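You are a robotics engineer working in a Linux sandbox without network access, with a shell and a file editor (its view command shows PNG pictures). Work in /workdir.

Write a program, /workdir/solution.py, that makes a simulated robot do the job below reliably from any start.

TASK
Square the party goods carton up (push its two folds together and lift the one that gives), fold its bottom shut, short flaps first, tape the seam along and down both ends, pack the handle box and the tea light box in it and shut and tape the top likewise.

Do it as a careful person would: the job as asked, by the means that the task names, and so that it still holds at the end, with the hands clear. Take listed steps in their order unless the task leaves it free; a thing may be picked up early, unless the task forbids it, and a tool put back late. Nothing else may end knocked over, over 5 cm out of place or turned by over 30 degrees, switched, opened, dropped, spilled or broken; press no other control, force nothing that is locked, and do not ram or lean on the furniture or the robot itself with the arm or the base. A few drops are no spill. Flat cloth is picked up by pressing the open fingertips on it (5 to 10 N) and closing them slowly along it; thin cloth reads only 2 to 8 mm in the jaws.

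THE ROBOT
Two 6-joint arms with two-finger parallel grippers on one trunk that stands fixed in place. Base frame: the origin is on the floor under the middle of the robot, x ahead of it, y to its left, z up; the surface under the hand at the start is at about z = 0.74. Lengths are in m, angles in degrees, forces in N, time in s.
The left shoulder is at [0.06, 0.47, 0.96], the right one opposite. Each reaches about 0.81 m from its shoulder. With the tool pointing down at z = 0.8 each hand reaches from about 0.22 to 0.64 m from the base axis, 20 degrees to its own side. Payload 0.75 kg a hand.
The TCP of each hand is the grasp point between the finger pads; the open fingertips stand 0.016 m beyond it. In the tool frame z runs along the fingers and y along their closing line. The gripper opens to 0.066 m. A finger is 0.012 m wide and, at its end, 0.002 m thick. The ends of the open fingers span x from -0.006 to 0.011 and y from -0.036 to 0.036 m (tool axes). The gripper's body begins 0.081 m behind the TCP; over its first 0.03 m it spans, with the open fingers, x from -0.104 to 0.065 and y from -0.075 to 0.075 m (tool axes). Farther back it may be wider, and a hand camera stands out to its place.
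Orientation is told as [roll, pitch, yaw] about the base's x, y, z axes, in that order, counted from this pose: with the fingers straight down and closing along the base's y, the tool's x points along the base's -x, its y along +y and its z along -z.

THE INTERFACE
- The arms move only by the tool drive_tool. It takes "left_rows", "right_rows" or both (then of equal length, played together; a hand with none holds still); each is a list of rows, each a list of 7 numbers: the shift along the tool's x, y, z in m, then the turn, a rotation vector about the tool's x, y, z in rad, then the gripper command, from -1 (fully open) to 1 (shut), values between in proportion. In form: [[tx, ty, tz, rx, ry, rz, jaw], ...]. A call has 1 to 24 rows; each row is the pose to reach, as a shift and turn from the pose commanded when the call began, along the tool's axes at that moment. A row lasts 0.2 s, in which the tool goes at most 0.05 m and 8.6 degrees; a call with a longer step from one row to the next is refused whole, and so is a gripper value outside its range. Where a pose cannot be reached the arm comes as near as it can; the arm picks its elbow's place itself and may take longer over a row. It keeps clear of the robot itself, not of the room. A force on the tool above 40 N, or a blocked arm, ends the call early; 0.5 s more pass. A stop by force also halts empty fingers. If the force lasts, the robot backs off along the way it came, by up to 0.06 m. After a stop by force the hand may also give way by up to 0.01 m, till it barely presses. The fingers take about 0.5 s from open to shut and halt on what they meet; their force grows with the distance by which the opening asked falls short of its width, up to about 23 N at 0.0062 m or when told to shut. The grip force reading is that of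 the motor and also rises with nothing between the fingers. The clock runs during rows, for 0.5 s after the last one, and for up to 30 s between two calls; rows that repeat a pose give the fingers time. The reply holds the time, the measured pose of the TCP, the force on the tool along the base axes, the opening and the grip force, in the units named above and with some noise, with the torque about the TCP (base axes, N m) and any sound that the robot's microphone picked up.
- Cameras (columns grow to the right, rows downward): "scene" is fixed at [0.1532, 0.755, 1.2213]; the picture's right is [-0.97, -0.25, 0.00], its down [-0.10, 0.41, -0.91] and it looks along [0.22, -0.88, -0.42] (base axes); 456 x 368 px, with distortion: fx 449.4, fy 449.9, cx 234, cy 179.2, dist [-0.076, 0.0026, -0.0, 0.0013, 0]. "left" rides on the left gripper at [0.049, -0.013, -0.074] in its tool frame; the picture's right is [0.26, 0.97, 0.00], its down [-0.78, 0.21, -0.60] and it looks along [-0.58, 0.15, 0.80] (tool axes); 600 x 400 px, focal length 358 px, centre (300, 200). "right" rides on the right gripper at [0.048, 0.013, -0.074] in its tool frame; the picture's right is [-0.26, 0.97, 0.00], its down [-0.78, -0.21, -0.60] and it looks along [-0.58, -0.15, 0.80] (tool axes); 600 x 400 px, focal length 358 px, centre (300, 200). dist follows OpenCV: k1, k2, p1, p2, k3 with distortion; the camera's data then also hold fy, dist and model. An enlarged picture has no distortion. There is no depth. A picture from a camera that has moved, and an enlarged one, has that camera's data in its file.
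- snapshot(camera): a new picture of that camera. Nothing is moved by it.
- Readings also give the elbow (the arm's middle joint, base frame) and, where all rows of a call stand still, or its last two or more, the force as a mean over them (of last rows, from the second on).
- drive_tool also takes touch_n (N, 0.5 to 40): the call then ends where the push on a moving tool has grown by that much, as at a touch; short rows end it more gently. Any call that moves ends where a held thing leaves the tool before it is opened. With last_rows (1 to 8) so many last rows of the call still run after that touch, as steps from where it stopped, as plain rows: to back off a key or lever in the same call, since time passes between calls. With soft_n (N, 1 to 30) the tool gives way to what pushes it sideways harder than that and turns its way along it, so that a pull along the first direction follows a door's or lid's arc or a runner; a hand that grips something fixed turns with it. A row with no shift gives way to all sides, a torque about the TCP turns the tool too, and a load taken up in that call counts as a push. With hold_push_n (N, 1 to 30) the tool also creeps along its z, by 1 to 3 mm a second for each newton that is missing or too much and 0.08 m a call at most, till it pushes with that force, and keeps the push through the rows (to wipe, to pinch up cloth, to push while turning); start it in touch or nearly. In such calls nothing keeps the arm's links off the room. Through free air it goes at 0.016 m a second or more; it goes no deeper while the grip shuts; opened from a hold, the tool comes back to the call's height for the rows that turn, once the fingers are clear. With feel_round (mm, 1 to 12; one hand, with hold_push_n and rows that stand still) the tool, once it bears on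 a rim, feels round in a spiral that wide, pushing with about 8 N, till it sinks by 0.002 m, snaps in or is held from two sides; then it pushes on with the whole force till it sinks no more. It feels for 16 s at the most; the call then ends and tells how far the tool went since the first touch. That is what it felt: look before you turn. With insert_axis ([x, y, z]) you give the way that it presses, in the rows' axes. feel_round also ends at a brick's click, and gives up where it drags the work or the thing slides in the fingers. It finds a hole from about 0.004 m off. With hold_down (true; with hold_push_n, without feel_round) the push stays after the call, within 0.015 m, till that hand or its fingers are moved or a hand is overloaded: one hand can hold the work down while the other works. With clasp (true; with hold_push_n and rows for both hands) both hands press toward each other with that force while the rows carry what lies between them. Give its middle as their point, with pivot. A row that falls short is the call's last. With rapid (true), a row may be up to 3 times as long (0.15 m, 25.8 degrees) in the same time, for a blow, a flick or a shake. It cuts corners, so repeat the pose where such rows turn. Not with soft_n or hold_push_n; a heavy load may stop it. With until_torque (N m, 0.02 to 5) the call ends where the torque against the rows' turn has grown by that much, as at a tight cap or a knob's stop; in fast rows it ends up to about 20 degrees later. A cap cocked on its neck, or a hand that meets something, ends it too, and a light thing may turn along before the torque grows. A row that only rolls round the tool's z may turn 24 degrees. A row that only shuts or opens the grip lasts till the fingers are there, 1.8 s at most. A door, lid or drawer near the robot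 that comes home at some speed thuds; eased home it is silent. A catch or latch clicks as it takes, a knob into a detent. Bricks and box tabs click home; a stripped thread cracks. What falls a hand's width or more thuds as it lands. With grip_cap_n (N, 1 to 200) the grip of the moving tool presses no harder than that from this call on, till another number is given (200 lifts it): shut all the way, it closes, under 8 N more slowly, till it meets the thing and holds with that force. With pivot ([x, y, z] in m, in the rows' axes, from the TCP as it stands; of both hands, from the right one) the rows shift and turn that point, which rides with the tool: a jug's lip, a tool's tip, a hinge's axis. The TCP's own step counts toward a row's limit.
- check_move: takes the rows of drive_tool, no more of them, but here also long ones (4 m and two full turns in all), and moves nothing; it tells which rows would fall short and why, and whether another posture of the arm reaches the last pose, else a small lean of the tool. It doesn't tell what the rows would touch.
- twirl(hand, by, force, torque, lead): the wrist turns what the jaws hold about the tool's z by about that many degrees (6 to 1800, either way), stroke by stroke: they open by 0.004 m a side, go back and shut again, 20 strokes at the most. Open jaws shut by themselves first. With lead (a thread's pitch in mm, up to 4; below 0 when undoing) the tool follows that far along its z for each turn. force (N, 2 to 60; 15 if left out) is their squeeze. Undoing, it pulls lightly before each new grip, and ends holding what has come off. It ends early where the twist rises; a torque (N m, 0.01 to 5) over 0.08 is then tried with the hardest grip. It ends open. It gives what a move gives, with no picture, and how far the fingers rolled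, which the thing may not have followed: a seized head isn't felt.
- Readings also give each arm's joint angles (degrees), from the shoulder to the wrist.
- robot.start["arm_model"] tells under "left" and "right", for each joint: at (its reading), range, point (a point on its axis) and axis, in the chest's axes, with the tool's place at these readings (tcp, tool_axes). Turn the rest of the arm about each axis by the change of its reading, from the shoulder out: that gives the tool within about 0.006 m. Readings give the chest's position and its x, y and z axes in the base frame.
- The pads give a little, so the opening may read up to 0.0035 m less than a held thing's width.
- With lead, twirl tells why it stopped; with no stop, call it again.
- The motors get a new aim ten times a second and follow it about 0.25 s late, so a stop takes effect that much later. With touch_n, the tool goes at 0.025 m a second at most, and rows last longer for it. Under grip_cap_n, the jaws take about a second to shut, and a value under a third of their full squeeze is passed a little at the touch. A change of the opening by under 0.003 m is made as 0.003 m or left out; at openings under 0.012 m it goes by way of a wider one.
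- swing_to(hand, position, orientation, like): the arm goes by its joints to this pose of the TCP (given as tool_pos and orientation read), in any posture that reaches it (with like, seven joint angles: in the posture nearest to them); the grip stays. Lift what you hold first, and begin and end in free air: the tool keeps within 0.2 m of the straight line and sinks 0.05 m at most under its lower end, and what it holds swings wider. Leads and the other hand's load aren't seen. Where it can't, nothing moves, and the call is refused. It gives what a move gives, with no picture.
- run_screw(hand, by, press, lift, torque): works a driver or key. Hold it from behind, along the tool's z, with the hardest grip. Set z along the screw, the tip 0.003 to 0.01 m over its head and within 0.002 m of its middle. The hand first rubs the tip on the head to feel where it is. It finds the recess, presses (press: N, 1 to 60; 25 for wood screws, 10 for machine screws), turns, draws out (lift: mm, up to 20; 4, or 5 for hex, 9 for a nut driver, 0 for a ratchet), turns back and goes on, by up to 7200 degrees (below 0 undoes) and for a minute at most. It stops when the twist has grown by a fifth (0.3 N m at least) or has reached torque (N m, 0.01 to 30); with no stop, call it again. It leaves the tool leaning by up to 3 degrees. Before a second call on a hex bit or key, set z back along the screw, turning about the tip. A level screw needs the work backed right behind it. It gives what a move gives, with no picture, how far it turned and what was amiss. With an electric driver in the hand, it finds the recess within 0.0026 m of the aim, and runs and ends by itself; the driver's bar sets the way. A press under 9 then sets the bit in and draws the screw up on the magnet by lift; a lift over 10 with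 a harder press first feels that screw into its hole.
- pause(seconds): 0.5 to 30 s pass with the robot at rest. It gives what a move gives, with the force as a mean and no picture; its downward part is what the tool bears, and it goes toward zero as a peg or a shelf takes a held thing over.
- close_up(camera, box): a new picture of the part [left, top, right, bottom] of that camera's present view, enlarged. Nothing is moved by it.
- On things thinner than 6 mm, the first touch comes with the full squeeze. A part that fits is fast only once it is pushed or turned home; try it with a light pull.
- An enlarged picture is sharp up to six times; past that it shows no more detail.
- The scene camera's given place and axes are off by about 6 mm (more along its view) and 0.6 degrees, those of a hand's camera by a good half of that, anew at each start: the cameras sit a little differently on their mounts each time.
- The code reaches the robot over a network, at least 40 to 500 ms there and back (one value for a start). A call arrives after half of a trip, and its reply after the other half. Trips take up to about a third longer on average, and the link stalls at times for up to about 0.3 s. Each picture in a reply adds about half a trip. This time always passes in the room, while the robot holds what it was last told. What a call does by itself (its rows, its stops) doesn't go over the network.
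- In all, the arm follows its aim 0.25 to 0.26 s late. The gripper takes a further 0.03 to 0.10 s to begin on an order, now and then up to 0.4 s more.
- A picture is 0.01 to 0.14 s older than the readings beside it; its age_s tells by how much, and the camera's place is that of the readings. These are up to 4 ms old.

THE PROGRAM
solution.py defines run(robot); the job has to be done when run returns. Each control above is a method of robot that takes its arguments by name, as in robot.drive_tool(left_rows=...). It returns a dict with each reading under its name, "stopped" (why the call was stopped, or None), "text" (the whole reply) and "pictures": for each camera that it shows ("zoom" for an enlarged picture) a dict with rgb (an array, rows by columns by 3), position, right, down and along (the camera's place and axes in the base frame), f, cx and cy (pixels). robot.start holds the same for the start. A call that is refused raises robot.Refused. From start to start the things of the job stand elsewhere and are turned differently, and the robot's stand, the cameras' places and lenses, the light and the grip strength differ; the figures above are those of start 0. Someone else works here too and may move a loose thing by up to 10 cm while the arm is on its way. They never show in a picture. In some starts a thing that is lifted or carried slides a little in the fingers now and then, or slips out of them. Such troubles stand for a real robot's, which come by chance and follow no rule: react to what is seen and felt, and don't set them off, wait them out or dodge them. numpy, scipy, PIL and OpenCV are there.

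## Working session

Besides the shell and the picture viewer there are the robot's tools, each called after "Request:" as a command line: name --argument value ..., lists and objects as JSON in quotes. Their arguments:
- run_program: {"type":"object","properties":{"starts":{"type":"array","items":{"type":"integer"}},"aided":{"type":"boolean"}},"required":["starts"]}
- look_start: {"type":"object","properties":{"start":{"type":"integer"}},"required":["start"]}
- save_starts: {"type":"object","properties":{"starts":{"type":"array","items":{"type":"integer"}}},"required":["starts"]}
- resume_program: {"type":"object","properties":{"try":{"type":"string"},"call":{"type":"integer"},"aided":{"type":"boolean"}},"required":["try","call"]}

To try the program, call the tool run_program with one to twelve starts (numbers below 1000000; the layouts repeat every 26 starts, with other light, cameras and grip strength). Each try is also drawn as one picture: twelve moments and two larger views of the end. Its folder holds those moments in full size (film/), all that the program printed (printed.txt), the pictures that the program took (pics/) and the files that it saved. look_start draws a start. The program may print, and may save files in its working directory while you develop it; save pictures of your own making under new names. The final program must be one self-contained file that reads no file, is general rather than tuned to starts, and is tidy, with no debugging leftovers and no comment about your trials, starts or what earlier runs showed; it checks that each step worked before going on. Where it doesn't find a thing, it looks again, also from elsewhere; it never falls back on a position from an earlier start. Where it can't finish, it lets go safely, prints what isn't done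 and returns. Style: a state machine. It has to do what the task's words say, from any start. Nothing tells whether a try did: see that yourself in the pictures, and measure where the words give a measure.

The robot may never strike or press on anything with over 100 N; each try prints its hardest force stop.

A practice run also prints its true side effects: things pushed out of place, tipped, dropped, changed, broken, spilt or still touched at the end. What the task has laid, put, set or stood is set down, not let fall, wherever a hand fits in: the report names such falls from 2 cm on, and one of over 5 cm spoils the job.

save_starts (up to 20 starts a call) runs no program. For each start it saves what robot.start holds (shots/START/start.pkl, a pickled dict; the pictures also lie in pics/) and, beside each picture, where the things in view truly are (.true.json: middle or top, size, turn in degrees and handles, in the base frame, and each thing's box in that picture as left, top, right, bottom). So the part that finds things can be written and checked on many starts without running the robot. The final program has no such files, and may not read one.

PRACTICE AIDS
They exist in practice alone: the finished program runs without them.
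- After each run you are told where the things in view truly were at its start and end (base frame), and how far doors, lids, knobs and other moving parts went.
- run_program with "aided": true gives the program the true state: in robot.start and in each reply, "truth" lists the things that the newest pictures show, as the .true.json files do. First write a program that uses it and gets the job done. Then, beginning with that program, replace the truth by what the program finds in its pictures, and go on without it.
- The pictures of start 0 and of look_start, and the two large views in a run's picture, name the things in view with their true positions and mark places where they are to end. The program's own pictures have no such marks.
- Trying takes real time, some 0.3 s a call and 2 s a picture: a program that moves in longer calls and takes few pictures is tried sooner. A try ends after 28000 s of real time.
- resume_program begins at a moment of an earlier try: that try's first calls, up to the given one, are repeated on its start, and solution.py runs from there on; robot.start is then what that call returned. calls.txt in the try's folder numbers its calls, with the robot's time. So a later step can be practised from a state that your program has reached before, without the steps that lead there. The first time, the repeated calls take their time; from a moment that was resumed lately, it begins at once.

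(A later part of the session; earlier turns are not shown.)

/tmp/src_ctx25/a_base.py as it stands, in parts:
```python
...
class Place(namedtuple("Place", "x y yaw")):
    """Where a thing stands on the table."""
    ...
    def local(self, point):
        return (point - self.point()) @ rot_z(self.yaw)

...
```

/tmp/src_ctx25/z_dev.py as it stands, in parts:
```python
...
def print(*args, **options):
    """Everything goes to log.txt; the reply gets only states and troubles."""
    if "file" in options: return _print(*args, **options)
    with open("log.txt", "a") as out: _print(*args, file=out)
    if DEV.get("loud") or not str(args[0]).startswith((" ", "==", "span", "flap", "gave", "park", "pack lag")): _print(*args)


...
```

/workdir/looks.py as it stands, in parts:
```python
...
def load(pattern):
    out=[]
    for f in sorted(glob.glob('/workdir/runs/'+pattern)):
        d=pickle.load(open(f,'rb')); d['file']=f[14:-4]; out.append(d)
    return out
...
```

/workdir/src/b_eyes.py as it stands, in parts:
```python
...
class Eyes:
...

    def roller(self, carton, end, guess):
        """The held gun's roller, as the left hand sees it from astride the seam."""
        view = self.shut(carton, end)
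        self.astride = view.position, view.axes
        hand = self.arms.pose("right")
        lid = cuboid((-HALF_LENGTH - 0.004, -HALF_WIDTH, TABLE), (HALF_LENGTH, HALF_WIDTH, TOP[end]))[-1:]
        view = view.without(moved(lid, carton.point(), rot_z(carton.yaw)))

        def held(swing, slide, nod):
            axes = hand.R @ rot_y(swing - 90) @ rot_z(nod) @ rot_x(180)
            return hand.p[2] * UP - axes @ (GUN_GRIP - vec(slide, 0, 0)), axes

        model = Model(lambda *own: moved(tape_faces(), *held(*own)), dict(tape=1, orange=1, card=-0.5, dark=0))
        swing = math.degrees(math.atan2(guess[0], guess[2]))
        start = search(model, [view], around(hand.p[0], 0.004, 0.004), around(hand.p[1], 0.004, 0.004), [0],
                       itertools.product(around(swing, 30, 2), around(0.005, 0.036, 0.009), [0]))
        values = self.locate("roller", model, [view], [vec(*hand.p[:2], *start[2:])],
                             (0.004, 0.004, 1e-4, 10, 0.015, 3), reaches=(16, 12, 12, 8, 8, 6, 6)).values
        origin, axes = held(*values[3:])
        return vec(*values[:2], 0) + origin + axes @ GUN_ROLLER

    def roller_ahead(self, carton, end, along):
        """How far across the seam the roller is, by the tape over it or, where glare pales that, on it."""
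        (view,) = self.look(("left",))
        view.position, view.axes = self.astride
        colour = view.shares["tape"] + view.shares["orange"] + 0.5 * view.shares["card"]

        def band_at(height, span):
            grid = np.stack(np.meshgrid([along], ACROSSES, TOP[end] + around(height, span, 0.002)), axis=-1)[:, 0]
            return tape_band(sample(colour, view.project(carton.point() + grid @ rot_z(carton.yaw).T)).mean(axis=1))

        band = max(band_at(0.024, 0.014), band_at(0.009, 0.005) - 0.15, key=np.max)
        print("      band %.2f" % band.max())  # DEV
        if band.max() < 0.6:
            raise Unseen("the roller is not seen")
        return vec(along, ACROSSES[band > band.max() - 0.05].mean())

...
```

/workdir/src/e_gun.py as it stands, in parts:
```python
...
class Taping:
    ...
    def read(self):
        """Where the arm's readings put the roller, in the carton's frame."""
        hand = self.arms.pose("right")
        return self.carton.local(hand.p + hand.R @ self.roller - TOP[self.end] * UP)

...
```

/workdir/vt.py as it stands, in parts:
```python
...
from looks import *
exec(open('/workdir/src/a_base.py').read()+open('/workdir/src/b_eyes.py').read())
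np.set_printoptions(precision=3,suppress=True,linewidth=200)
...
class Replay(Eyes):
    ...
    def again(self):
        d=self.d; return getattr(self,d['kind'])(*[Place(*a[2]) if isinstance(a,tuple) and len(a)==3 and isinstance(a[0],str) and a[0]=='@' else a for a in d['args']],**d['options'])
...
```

```bash
cd /workdir && cat src/z_dev.py; cat build.py
```

```text
# ---------------------------------------------------------------------------- DEV ONLY
import pickle, os, traceback
np.set_printoptions(precision=4, suppress=True, linewidth=170)
SEEN = dict(truth={}, fresh=[], pictures={}, fits=[])
mm = lambda v: "(" + " ".join("%.0f" % (x * 1e3) for x in v) + ")"
show = lambda p: "(%.0f %.0f %.1f)" % (p[0] * 1e3, p[1] * 1e3, p[2])


def off(p, t, period=360):
    return "" if t is None else "err(%.0f %.0f %.1f)" % ((p[0] - t[0]) * 1e3, (p[1] - t[1]) * 1e3, wrap(p[2] - t[2], period))


def true_middle():
    t = SEEN["truth"]
    if "carton" not in SEEN["fresh"] or "carton back wall" not in SEEN["fresh"]:
        return Place(*t["carton inside top"]["centre"][:2], t["carton inside top"]["yaw"]) if "carton inside top" in SEEN["fresh"] else None
    c = (vec(*t["carton"]["centre"]) + vec(*t["carton back wall"]["centre"])) / 2
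    return Place(c[0], c[1], t["carton"]["yaw"])


def true_roller(hand):
    g = SEEN["truth"]["blue tape gun"]
    h = vec(*g["handles"][0]); d = unit(vec(*g["centre"]) - h)
    y = -unit(hand.R[:, 1] - d * (hand.R[:, 1] @ d)); a = math.degrees(math.atan2(0.017, 0.0935))
    return h + 0.235 * (d * cosd(a) - y * sind(a)) - 0.0335 * (y * cosd(a) + d * sind(a))


def describe(kind, result, args, arms):
    t = {k: v for k, v in SEEN["truth"].items() if k in SEEN["fresh"]}
    flaps = " ".join("".join(w[0] for w in k.split()[1:]) + "=%.0f" % v["now"] for k, v in sorted(t.items()) if "now" in v and "carton" in k and abs(v["now"]) > 1.5 and ("wall" not in k or "left" in k))
    thing = lambda n, add=0: (*t[n]["centre"][:2], t[n]["yaw"] + add) if n in t else None
    if kind.startswith("gun"):
        side, result = ("", result) if kind == "gun_below" else ("side %d " % result[1], result[0])
        g = t.get("blue tape gun")
        return side + show(result) + off(result, g and (*Place(*g["handles"][0][:2], g["yaw"]).point(0.13, 0.0265)[:2], g["yaw"])) + (" tilt %s" % g.get("tilt") if g else "")
    if kind == "boxes": return " ".join(n[0] + show(p) + off(p, thing(n), 180) for n, p in result.items())
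    if kind == "box_below": return args[0][0] + show(result) + off(result, thing(args[0]), 180)
    if kind == "lying": return show(result[0]) + off(result[0], thing("carton", 180)) + " open %.0f " % result[1] + flaps
    if kind == "standing": return show(result.place) + off(result.place, true_middle(), 180) + " skew %.0f short %s long %s | " % (result.skew, result.short_flaps.round(), result.long_flaps.round()) + flaps
    if kind == "short_flaps": return show(result[0]) + off(result[0], true_middle(), 180) + " %s | " % result[1] + flaps
    if kind == "roller":
        c, r = args[0], result; tc = true_middle(); hand = arms.pose("right")
        text = show(c) + off(c, tc, 180) + " at " + mm(c.local(r)) + " hand " + mm((r - hand.p) @ hand.R)
        if tc and "blue tape gun" in t: text += " err " + mm(c.local(r) - tc._replace(yaw=c.yaw + wrap(tc.yaw - c.yaw, 180)).local(true_roller(hand)))
        return text
    if kind in ("roller_on_top", "roller_ahead"):
        tc = true_middle()
        return mm(result) + (" true " + mm(tc._replace(yaw=args[0].yaw + wrap(tc.yaw - args[0].yaw, 180)).local(true_roller(arms.pose("right")))[:2]) if tc and "blue tape gun" in t else "")
    return str(result)


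def logged(kind):
    plain_method = getattr(Eyes, kind)
    def method(self, *args, **options):
        SEEN.update(fresh=[], pictures={}, fits=[]); mounts = copy.deepcopy(self.mounts); text = "UNSEEN"
        try:
            result = plain_method(self, *args, **options)
            try: text = describe(kind, result, args, self.arms)
            except Exception as e: text = repr(e)
            return result
        finally:
            print("   [%d] %s %s sup %s" % (self.arms.count, kind, text, " ".join(SEEN["fits"] if len(SEEN["fits"]) < 9 else sorted(SEEN["fits"])[-3:])))
            pickle.dump(dict(kind=kind, call=self.arms.count, pictures=SEEN["pictures"], truth=SEEN["truth"], fresh=SEEN["fresh"], mounts=mounts, astride=self.astride,
                             hands={h: tuple(self.arms.pose(h, self.arms.width(h))) for h in HANDS}, args=[plain(a) for a in args], options=options),
                        open("look_%03d_%s.pkl" % (self.arms.count, kind), "wb"))
    setattr(Eyes, kind, method)
for kind in [k for k in vars(Eyes) if not k.startswith("_") and k not in ("look", "hand_view", "locate", "shut", "fit_lying", "fit_standing", "fit_gun")]: logged(kind)
_fit = fit
def fit(model, views, start, slack, **options):
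    found = _fit(model, views, start, slack, **options)
    if slack[0] > 1e-5: SEEN["fits"].append("%.2f" % found.support)
    return found


_call = Arms.call
Arms.count = 0
def _counted(self, tool, **arguments):
    self.count += 1
    reply = _call(self, tool, **arguments)
    if tool == "snapshot":
        SEEN["pictures"][arguments["camera"]] = reply["pictures"][arguments["camera"]]
        for thing in reply.get("truth") or []:
            name = thing["name"].replace("party goods ", "")
            SEEN["truth"][name] = thing; SEEN["fresh"].append(name)
    return reply
Arms.call = _counted
def spy(arms, camera=None):
    if not (camera or DEV.get("spy")): return ""
    t = {x["name"].replace("party goods ", ""): x for x in arms.call("snapshot", camera=camera or DEV["spy"]).get("truth") or []}
    if "carton" not in t or "carton back wall" not in t: return str([(k, v["now"]) for k, v in t.items() if "wall" in k])
    c = (vec(*t["carton"]["centre"]) + vec(*t["carton back wall"]["centre"])) / 2
    return "C %s %s %s lw %s" % (np.round(c * 1e3).astype(int), t["carton"]["yaw"], t["carton"].get("tilt"), [t.get("carton " + k, {}).get("now") for k in ("left wall", "left bottom flap", "right bottom flap", "left top flap")])
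_drive = Arms.drive
def _traced(self, rows, options):
    try:
        _drive(self, rows, options)
    finally:
        where = [f for f in traceback.extract_stack() if f.filename.endswith("solution.py") and f.name not in ("run", "drive", "move", "_traced", "both", "swing", "settle", "grip", "go", "_go", "press")][-1]
        f = lambda v, k=1: "(" + " ".join("%.0f" % (x * k) for x in v) + ")"
        heard = " ".join(line[6:] for line in self.readings["text"].splitlines() if line.startswith("heard"))
        with open("trace.txt", "a") as out:
            print("[%d] %s:%d" % (self.count, where.name, where.lineno), *["%s %s d%s F%s w%.0f" % (h[0], f(self.tip(h), 1e3), f(self.tip(h) - rows[h][-1].p - rows[h][-1].R @ TIP, 1e3), f(self.readings[h + "_wrist_force"]), self.width(h) * 1e3) for h in rows], self.readings["stopped"] or "", heard, spy(self), file=out)
Arms.drive = _traced
_plain_go = Taping.go
def _go(self, along, z, lean):
    torque = _plain_go(self, along, z, lean); arms = self.arms; hand = arms.pose("right"); carton = self.carton
    heard = " ".join(line[6:] for line in arms.readings["text"].splitlines() if line.startswith("heard")); true = ""
    if DEV.get("roller"):
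        SEEN["fresh"] = []; arms.call("snapshot", camera="right"); arms.call("snapshot", camera=DEV["roller"])
        if true_middle(): SEEN["middle"] = true_middle()._replace(yaw=carton.yaw + wrap(true_middle().yaw - carton.yaw, 180))
        carton = SEEN.get("middle", carton)
        g = SEEN["truth"]["blue tape gun"]; d = carton.local(vec(*g["handles"][0])) - carton.local(true_roller(hand))
        true = "true" + "*" * ("middle" in SEEN) + mm(carton.local(true_roller(hand) - TOP[self.end] * UP)) + " lean %.0f" % math.degrees(math.atan2(d[0], d[2])) + " C" + show(carton) + " F" + mm(arms.force("right") @ rot_z(carton.yaw) / 1e3)
    print("[%d]" % arms.count, mm((along, z, lean / 1e3)), "side %.0f" % (self.trim[1] * 1e3), "read", mm(self.read()), "est", mm(self.where()), true, "T%.2f" % torque, "w%.1f" % (arms.width("right") * 1e3), heard, file=open("tape.txt", "a"))
    return torque
Taping.go = _go


def plain(v):
    if isinstance(v, (Place, Pose, Grasp)): return ("@", type(v).__name__, tuple(v))
    if isinstance(v, Taping): return ("#", data(v))
    if type(v) is dict: return {plain(k): plain(x) for k, x in v.items()}
    if type(v) is tuple: return tuple(plain(x) for x in v)
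    return v


def unplain(v, job=None):
    if isinstance(v, tuple) and v and isinstance(v[0], str) and v[0] == "@": return globals()[v[1]](*v[2])
    if isinstance(v, tuple) and v and isinstance(v[0], str) and v[0] == "#":
        t = Taping(job.arms, job.eyes, None, None, None); vars(t).update(unplain(v[1])); return t
    if type(v) is dict: return {unplain(k): unplain(x, job) for k, x in v.items()}
    if type(v) is tuple: return tuple(unplain(x, job) for x in v)
    return v


def data(o):
    return {k: plain(v) for k, v in vars(o).items() if k not in ("robot", "readings", "arms", "eyes", "work", "box_work", "gun_work")}


_init = Trouble.__init__
def _where(self, *args):
    _init(self, *args)
    if not isinstance(self, Unseen): print("   !!", args, [(f.name, f.lineno) for f in traceback.extract_stack() if f.filename.endswith("solution.py") and not f.name.startswith("_") and f.name not in ("run", "step", "move", "both")])
Trouble.__init__ = _where
_print = print
def print(*args, **options):
    """Everything goes to log.txt; the reply gets only states and troubles."""
    if "file" in options: return _print(*args, **options)
    with open("log.txt", "a") as out: _print(*args, file=out)
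    if DEV.get("loud") or not str(args[0]).startswith((" ", "==", "span", "flap", "gave", "park", "pack lag")): _print(*args)


def run(robot):
    job = Job(robot)
    parts = dict(job=job, work=job.work, arms=job.arms, eyes=job.eyes, gun=job.gun_work, box=job.box_work)
    if DEV.get("resume"):
        import glob
        saved = pickle.load(open(glob.glob("/workdir/runs/%s*/at_%03d_*.pkl" % DEV["resume"])[0], "rb"))
        for k, o in parts.items(): vars(o).update(unplain(saved.get(k, {}), job))
        vars(job).pop("creasings", None); job.state = DEV.get("state", saved["state"]); vars(job).pop("to_pack", None); job.done |= set(DEV.get("done", ()))
        if job.taping: job.rips[job.taping.end] = job.taping.rips
        for k in ("short", "long"):
            for e in RIM:
                if job.bends[e, k]: job.bends[e, dict(short=SHORT_FLAPS, long=LONG_FLAPS)[k].wall] = 4
        job.arms.call("pause", seconds=0.5)
    if DEV.get("exp"):
        return experiment(job)
    count = troubles = 0
    while job.state and count < DEV.get("states", 150):
        count += 1
        print("== [%d] %s %s t=%.0f" % (job.arms.count, job.end, job.state, job.arms.readings["time_s"]))
        pickle.dump(dict(state=job.state, **{k: data(o) for k, o in parts.items()}), open("at_%03d_%s.pkl" % (job.arms.count, job.state), "wb"))
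        if job.state == DEV.get("until") and count > 1: break
        if job.state == "recover":
            for h in HANDS: print("  ", h, job.arms.pose(h).p, job.arms.readings[h + "_joint angles"], job.arms.readings[h + "_wrist_force"], job.arms.width(h))
            troubles += 1
            if troubles > DEV.get("troubles", 2): break
        job.step()
    print("END", job.end, job.state, [step for step in STEPS if step not in job.done])
"""python3 build.py [final] [k=v ...]"""
import sys,glob
args=sys.argv[1:]
parts=sorted(glob.glob('/workdir/src/[a-y]_*.py'))
s=''.join(open(p).read() for p in parts)
if 'final' in args:
    s=''.join(l for l in s.splitlines(True) if not l.rstrip().endswith('# DEV'))
else:
    dev={a.split('=')[0]:eval(a.split('=',1)[1]) for a in args}
    s+='\n\nDEV = %r\n'%dev+open('/workdir/src/z_dev.py').read()
    if dev.get('exp'): s+=open('/workdir/src/zz_exp.py').read()
open('/workdir/solution.py','w').write(s)
```

```bash
cd /workdir && for s in 184 195; do echo == $s; grep -n " roller \|tape_far_end\|not found" runs/164_start$s/log.txt | cut -c1-190 | head -40; done; echo; echo ALL; cat runs/164_start*/log.txt runs/151_start*/log.txt | grep " roller " | awk '{print $NF}' | sort -n | tr '\n' ' '
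```

```text
== 184
79:== [293] bottom tape_far_end t=534
81:   [296] roller (364 -152 165.4) at (-167 -9 960) hand (77 31 224) sup 0.73 0.73 0.70 0.86
83:   [298] roller (364 -152 165.4) at (-159 -5 976) hand (74 34 223) sup 0.64 0.46 0.68 0.87
224:== [685] top tape_far_end t=1228
226:   [688] roller (385 -122 164.0) at (-174 -19 883) hand (68 23 227) sup 0.62 0.54 0.62 0.61
228:   [690] roller UNSEEN sup 0.68 0.52 0.62 0.41
230:   [692] roller UNSEEN sup 0.59 0.53 0.56 0.38
232:   [694] roller (385 -122 164.0) at (-162 30 910) hand (66 30 210) sup 0.62 0.49 0.61 0.68
234:   [696] roller UNSEEN sup 0.61 0.55 0.62 0.24
236:   [698] roller UNSEEN sup 0.70 0.52 0.65 0.20
237:   !! ('the roller is not found over the seam',) [('tape_far_end', 2268), ('line_up', 1847)]
238:tape_far_end: the roller is not found over the seam
269:== [782] top tape_far_end t=1443
271:   [785] roller (378 -115 164.1) at (-164 7 879) hand (91 32 219) sup 0.63 0.54 0.57 0.87
== 195
64:== [242] bottom tape_far_end t=481
66:   [245] roller UNSEEN sup 0.54 0.37 0.33 0.42
68:   [247] roller (377 -135 160.9) at (-179 -15 977) hand (72 18 223) sup 0.67 0.74 0.45 0.90
70:   [249] roller (377 -135 160.9) at (-162 -19 975) hand (55 17 228) sup 0.63 0.43 0.36 0.71
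72:   [251] roller (377 -135 160.9) at (-154 15 978) hand (70 23 218) sup 0.59 0.61 0.44 0.77
74:   [253] roller (377 -135 160.9) at (-168 -16 969) hand (56 19 226) sup 0.55 0.41 0.48 0.70
76:   [255] roller (377 -135 160.9) at (-156 13 975) hand (70 23 218) sup 0.63 0.74 0.46 0.75
77:   !! ('the roller is not found over the seam',) [('tape_far_end', 2268), ('line_up', 1847)]
78:tape_far_end: the roller is not found over the seam
98:== [316] bottom tape_far_end t=656
100:   [319] roller (369 -130 158.5) at (-174 -29 970) hand (57 19 226) sup 0.50 0.49 0.42 0.87
102:   [321] roller (369 -130 158.5) at (-144 -6 979) hand (51 33 215) sup 0.46 0.39 0.36 0.78

ALL
seam seam seam 0.08 0.11 0.13 0.17 0.20 0.24 0.28 0.28 0.29 0.29 0.32 0.36 0.38 0.40 0.41 0.41 0.42 0.42 0.43 0.61 0.61 0.65 0.67 0.68 0.68 0.70 0.71 0.72 0.73 0.73 0.74 0.75 0.75 0.77 0.78 0.79 0.81 0.81 0.82 0.84 0.84 0.84 0.84 0.84 0.84 0.84 0.84 0.84 0.85 0.85 0.85 0.85 0.85 0.86 0.86 0.86 0.86 0.86 0.86 0.86 0.86 0.86 0.87 0.87 0.87 0.87 0.87 0.87 0.87 0.87 0.87 0.87 0.88 0.88 0.88 0.88 0.88 0.88 0.89 0.90 0.90 0.90 0.90 0.91 0.91 0.92 0.92 0.92 0.93 0.93 1798)] 1847)] 1847)] 
```

```bash
cd /workdir && cat > /tmp/rl.py <<'E'
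import sys; sys.path.insert(0,'/workdir')
from vt import *
import glob,pickle
src=open('/workdir/src/b_eyes.py').read()
def variant(a,b):
    s=src[src.index('    def roller(self'):src.index('    def roller_ahead')]
    for x,y in zip(a,b):
        assert x in s; s=s.replace(x,y)
    ns={}; exec('class X:\n'+s,globals(),ns); return ns['X'].roller
V=[variant([],[]), variant(['(0.004, 0.004, 1e-4, 10, 0.015, 3)'],['(0.014, 0.014, 1e-4, 10, 0.015, 3)'])]
files=sorted(glob.glob('/workdir/runs/164_start1[89][45]/look_*_roller.pkl'))+sorted(glob.glob('/workdir/runs/151_*/look_*_roller.pkl'))[::4]
for f in files:
    d=load(f) if False else pickle.load(open(f,'rb')); d['file']=f
    out=[]
    for v in V:
        Replay.roller=v; r=Replay(d)
        try:
            p=r.again(); c=Place(*d['args'][0][2]); out.append('%.2f %s'%(r.last[-1][3].support,(c.local(p)*1e3).round().astype(int)))
        except Exception as e: out.append(repr(e))
    print(f[14:-11],*out,sep=' | ',flush=True)
E
time python3 /tmp/rl.py
```

```text
      seam 2 0.6 0.07
      seam 2 0.6 0.07
164_start184/look_296 | 0.86 [-167   -9  960] | 0.61 [-157   -8  948]
      seam -2 2.1 0.06
      seam -2 2.1 0.06
164_start184/look_298 | 0.87 [-159   -5  976] | 0.86 [-156   -5  977]
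      seam -13 2.4 0.02
      seam -13 2.4 0.02
164_start184/look_688 | 0.61 [-174  -19  883] | 0.89 [-159  -17  885]
      seam -8 0.6 0.03
      seam -8 0.6 0.03
164_start184/look_690 | 0.41 [-150  -12  906] | 0.83 [-131  -12  908]
      seam -12 3.3 0.04
      seam -12 3.3 0.04
164_start184/look_692 | 0.38 [-158  -69  870] | 0.92 [-133  -62  867]
      seam -13 3.3 0.02
      seam -13 3.3 0.02
164_start184/look_694 | 0.68 [-162   30  910] | 0.78 [-154   30  910]
      seam -13 2.7 0.02
      seam -13 2.7 0.02
164_start184/look_696 | 0.24 [-159   -3  877] | 0.65 [-159    4  873]
      seam -15 3.6 0.03
      seam -15 3.6 0.03
164_start184/look_698 | 0.20 [-157 -106  896] | 0.47 [-160 -109  893]
      seam -3 -0.6 0.08
      seam -3 -0.6 0.08
164_start184/look_785 | 0.87 [-164    7  879] | 0.87 [-160    7  880]
      seam -4 -2.1 0.13
      seam -4 -2.1 0.13
164_start185/look_245 | 0.84 [-176   -5  976] | 0.79 [-167   -5  978]
      seam 3 -0.3 0.30
      seam 3 -0.3 0.30
164_start185/look_567 | 0.84 [-161   12  888] | 0.86 [-159   11  888]
      seam -2 2.4 0.04
      seam -2 2.4 0.04
164_start195/look_245 | 0.42 [-165  -36  970] | 0.80 [-169  -30  968]
      seam 2 0.0 0.07
      seam 2 0.0 0.07
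164_start195/look_247 | 0.90 [-179  -15  977] | 0.92 [-179  -14  977]
      seam -2 2.1 0.04
      seam -2 2.1 0.04
164_start195/look_249 | 0.71 [-162  -19  975] | 0.75 [-157  -17  977]
      seam -1 -0.9 0.08
      seam -1 -0.9 0.08
164_start195/look_251 | 0.77 [-154   15  978] | 0.78 [-150   15  978]
      seam -3 2.7 0.04
      seam -3 2.7 0.04
164_start195/look_253 | 0.70 [-168  -16  969] | 0.77 [-164  -14  969]
      seam 0 0.0 0.08
      seam 0 0.0 0.08
164_start195/look_255 | 0.75 [-156   13  975] | 0.77 [-153   13  975]
      seam -6 0.9 0.10
      seam -6 0.9 0.10
164_start195/look_319 | 0.87 [-174  -29  970] | 0.88 [-175  -29  970]
      seam -10 4.2 0.06
      seam -10 4.2 0.06
164_start195/look_321 | 0.78 [-144   -6  979] | 0.75 [-142   -6  979]
      seam 3 0.9 0.41
      seam 3 0.9 0.41
151_start148/look_242 | 0.84 [-158   24  963] | 0.85 [-157   24  964]
      seam 4 -0.3 0.48
      seam 4 -0.3 0.48
151_start149/look_182 | 0.92 [-172   14  978] | 0.92 [-172   15  977]
      seam 5 1.8 0.05
      seam 5 1.8 0.05
151_start151/look_306 | 0.81 [-175   13  963] | 0.88 [-173   13  963]
      seam 0 -6.0 0.36
      seam 0 -6.0 0.36
151_start152/look_241 | 0.88 [-166   30  963] | 0.88 [-166   30  963]
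      seam -6 -2.7 0.11
      seam -6 -2.7 0.11
151_start153/look_554 | 0.84 [-172   -7  890] | 0.88 [-175   -7  890]
      seam 0 0.9 0.09
      seam 0 0.9 0.09
151_start155/look_305 | 0.64 [-174  -37  954] | 0.78 [-169  -36  955]
      seam 0 1.5 0.10
      seam 0 1.5 0.10
151_start155/look_376 | 0.87 [-169    4  961] | 0.86 [-169    5  961]
      seam 8 0.9 0.42
      seam 8 0.9 0.42
151_start157/look_341 | 0.91 [-170    2  971] | 0.92 [-169    2  971]
      seam 13 4.2 0.40
      seam 13 4.2 0.40
151_start157/look_708 | 0.84 [-154   -1  901] | 0.87 [-153   -1  901]
      seam -2 0.3 0.41
      seam -2 0.3 0.41
151_start159/look_252 | 0.84 [-171    0  980] | 0.85 [-159   -3  982]
      seam 12 -0.3 0.39
      seam 12 -0.3 0.39
151_start159/look_572 | 0.67 [-173    3  898] | 0.84 [-164    0  900]
      seam -10 3.0 0.45
      seam -10 3.0 0.45
151_start163/look_566 | 0.88 [-172   -1  888] | 0.89 [-168    1  889]
real	0m28.876s
user	0m34.801s
sys	0m0.508s
```

```bash
cd /workdir && sed -i "s/\['(0.014, 0.014, 1e-4, 10, 0.015, 3)'\])\]/['(0.005, 0.014, 1e-4, 10, 0.015, 3)'])]/" /tmp/rl.py && python3 /tmp/rl.py | grep -v seam
```

```text
164_start184/look_296 | 0.86 [-167   -9  960] | 0.62 [-160   -8  951]
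164_start184/look_298 | 0.87 [-159   -5  976] | 0.86 [-155   -5  977]
164_start184/look_688 | 0.61 [-174  -19  883] | 0.89 [-157  -17  886]
164_start184/look_690 | 0.41 [-150  -12  906] | 0.82 [-131  -12  908]
164_start184/look_692 | 0.38 [-158  -69  870] | 0.93 [-135  -62  868]
164_start184/look_694 | 0.68 [-162   30  910] | 0.78 [-152   29  910]
164_start184/look_696 | 0.24 [-159   -3  877] | 0.64 [-156    5  873]
164_start184/look_698 | 0.20 [-157 -106  896] | 0.18 [-159 -107  896]
164_start184/look_785 | 0.87 [-164    7  879] | 0.87 [-159    7  880]
164_start185/look_245 | 0.84 [-176   -5  976] | 0.84 [-171   -4  977]
164_start185/look_567 | 0.84 [-161   12  888] | 0.88 [-161   12  888]
164_start195/look_245 | 0.42 [-165  -36  970] | 0.81 [-169  -30  968]
164_start195/look_247 | 0.90 [-179  -15  977] | 0.92 [-177  -14  977]
164_start195/look_249 | 0.71 [-162  -19  975] | 0.82 [-156  -17  976]
164_start195/look_251 | 0.77 [-154   15  978] | 0.79 [-147   15  978]
164_start195/look_253 | 0.70 [-168  -16  969] | 0.80 [-162  -14  970]
164_start195/look_255 | 0.75 [-156   13  975] | 0.77 [-151   13  975]
164_start195/look_319 | 0.87 [-174  -29  970] | 0.89 [-173  -29  970]
164_start195/look_321 | 0.78 [-144   -6  979] | 0.77 [-142   -6  979]
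151_start148/look_242 | 0.84 [-158   24  963] | 0.84 [-158   24  963]
151_start149/look_182 | 0.92 [-172   14  978] | 0.92 [-170   14  978]
151_start151/look_306 | 0.81 [-175   13  963] | 0.88 [-172   13  963]
151_start152/look_241 | 0.88 [-166   30  963] | 0.87 [-166   30  963]
151_start153/look_554 | 0.84 [-172   -7  890] | 0.88 [-177   -7  889]
151_start155/look_305 | 0.64 [-174  -37  954] | 0.79 [-169  -36  955]
151_start155/look_376 | 0.87 [-169    4  961] | 0.87 [-168    4  961]
151_start157/look_341 | 0.91 [-170    2  971] | 0.89 [-170    2  971]
151_start157/look_708 | 0.84 [-154   -1  901] | 0.86 [-154   -1  901]
151_start159/look_252 | 0.84 [-171    0  980] | 0.85 [-161   -3  982]
151_start159/look_572 | 0.67 [-173    3  898] | 0.84 [-167    0  900]
151_start163/look_566 | 0.88 [-172   -1  888] | 0.88 [-168    1  889]
```

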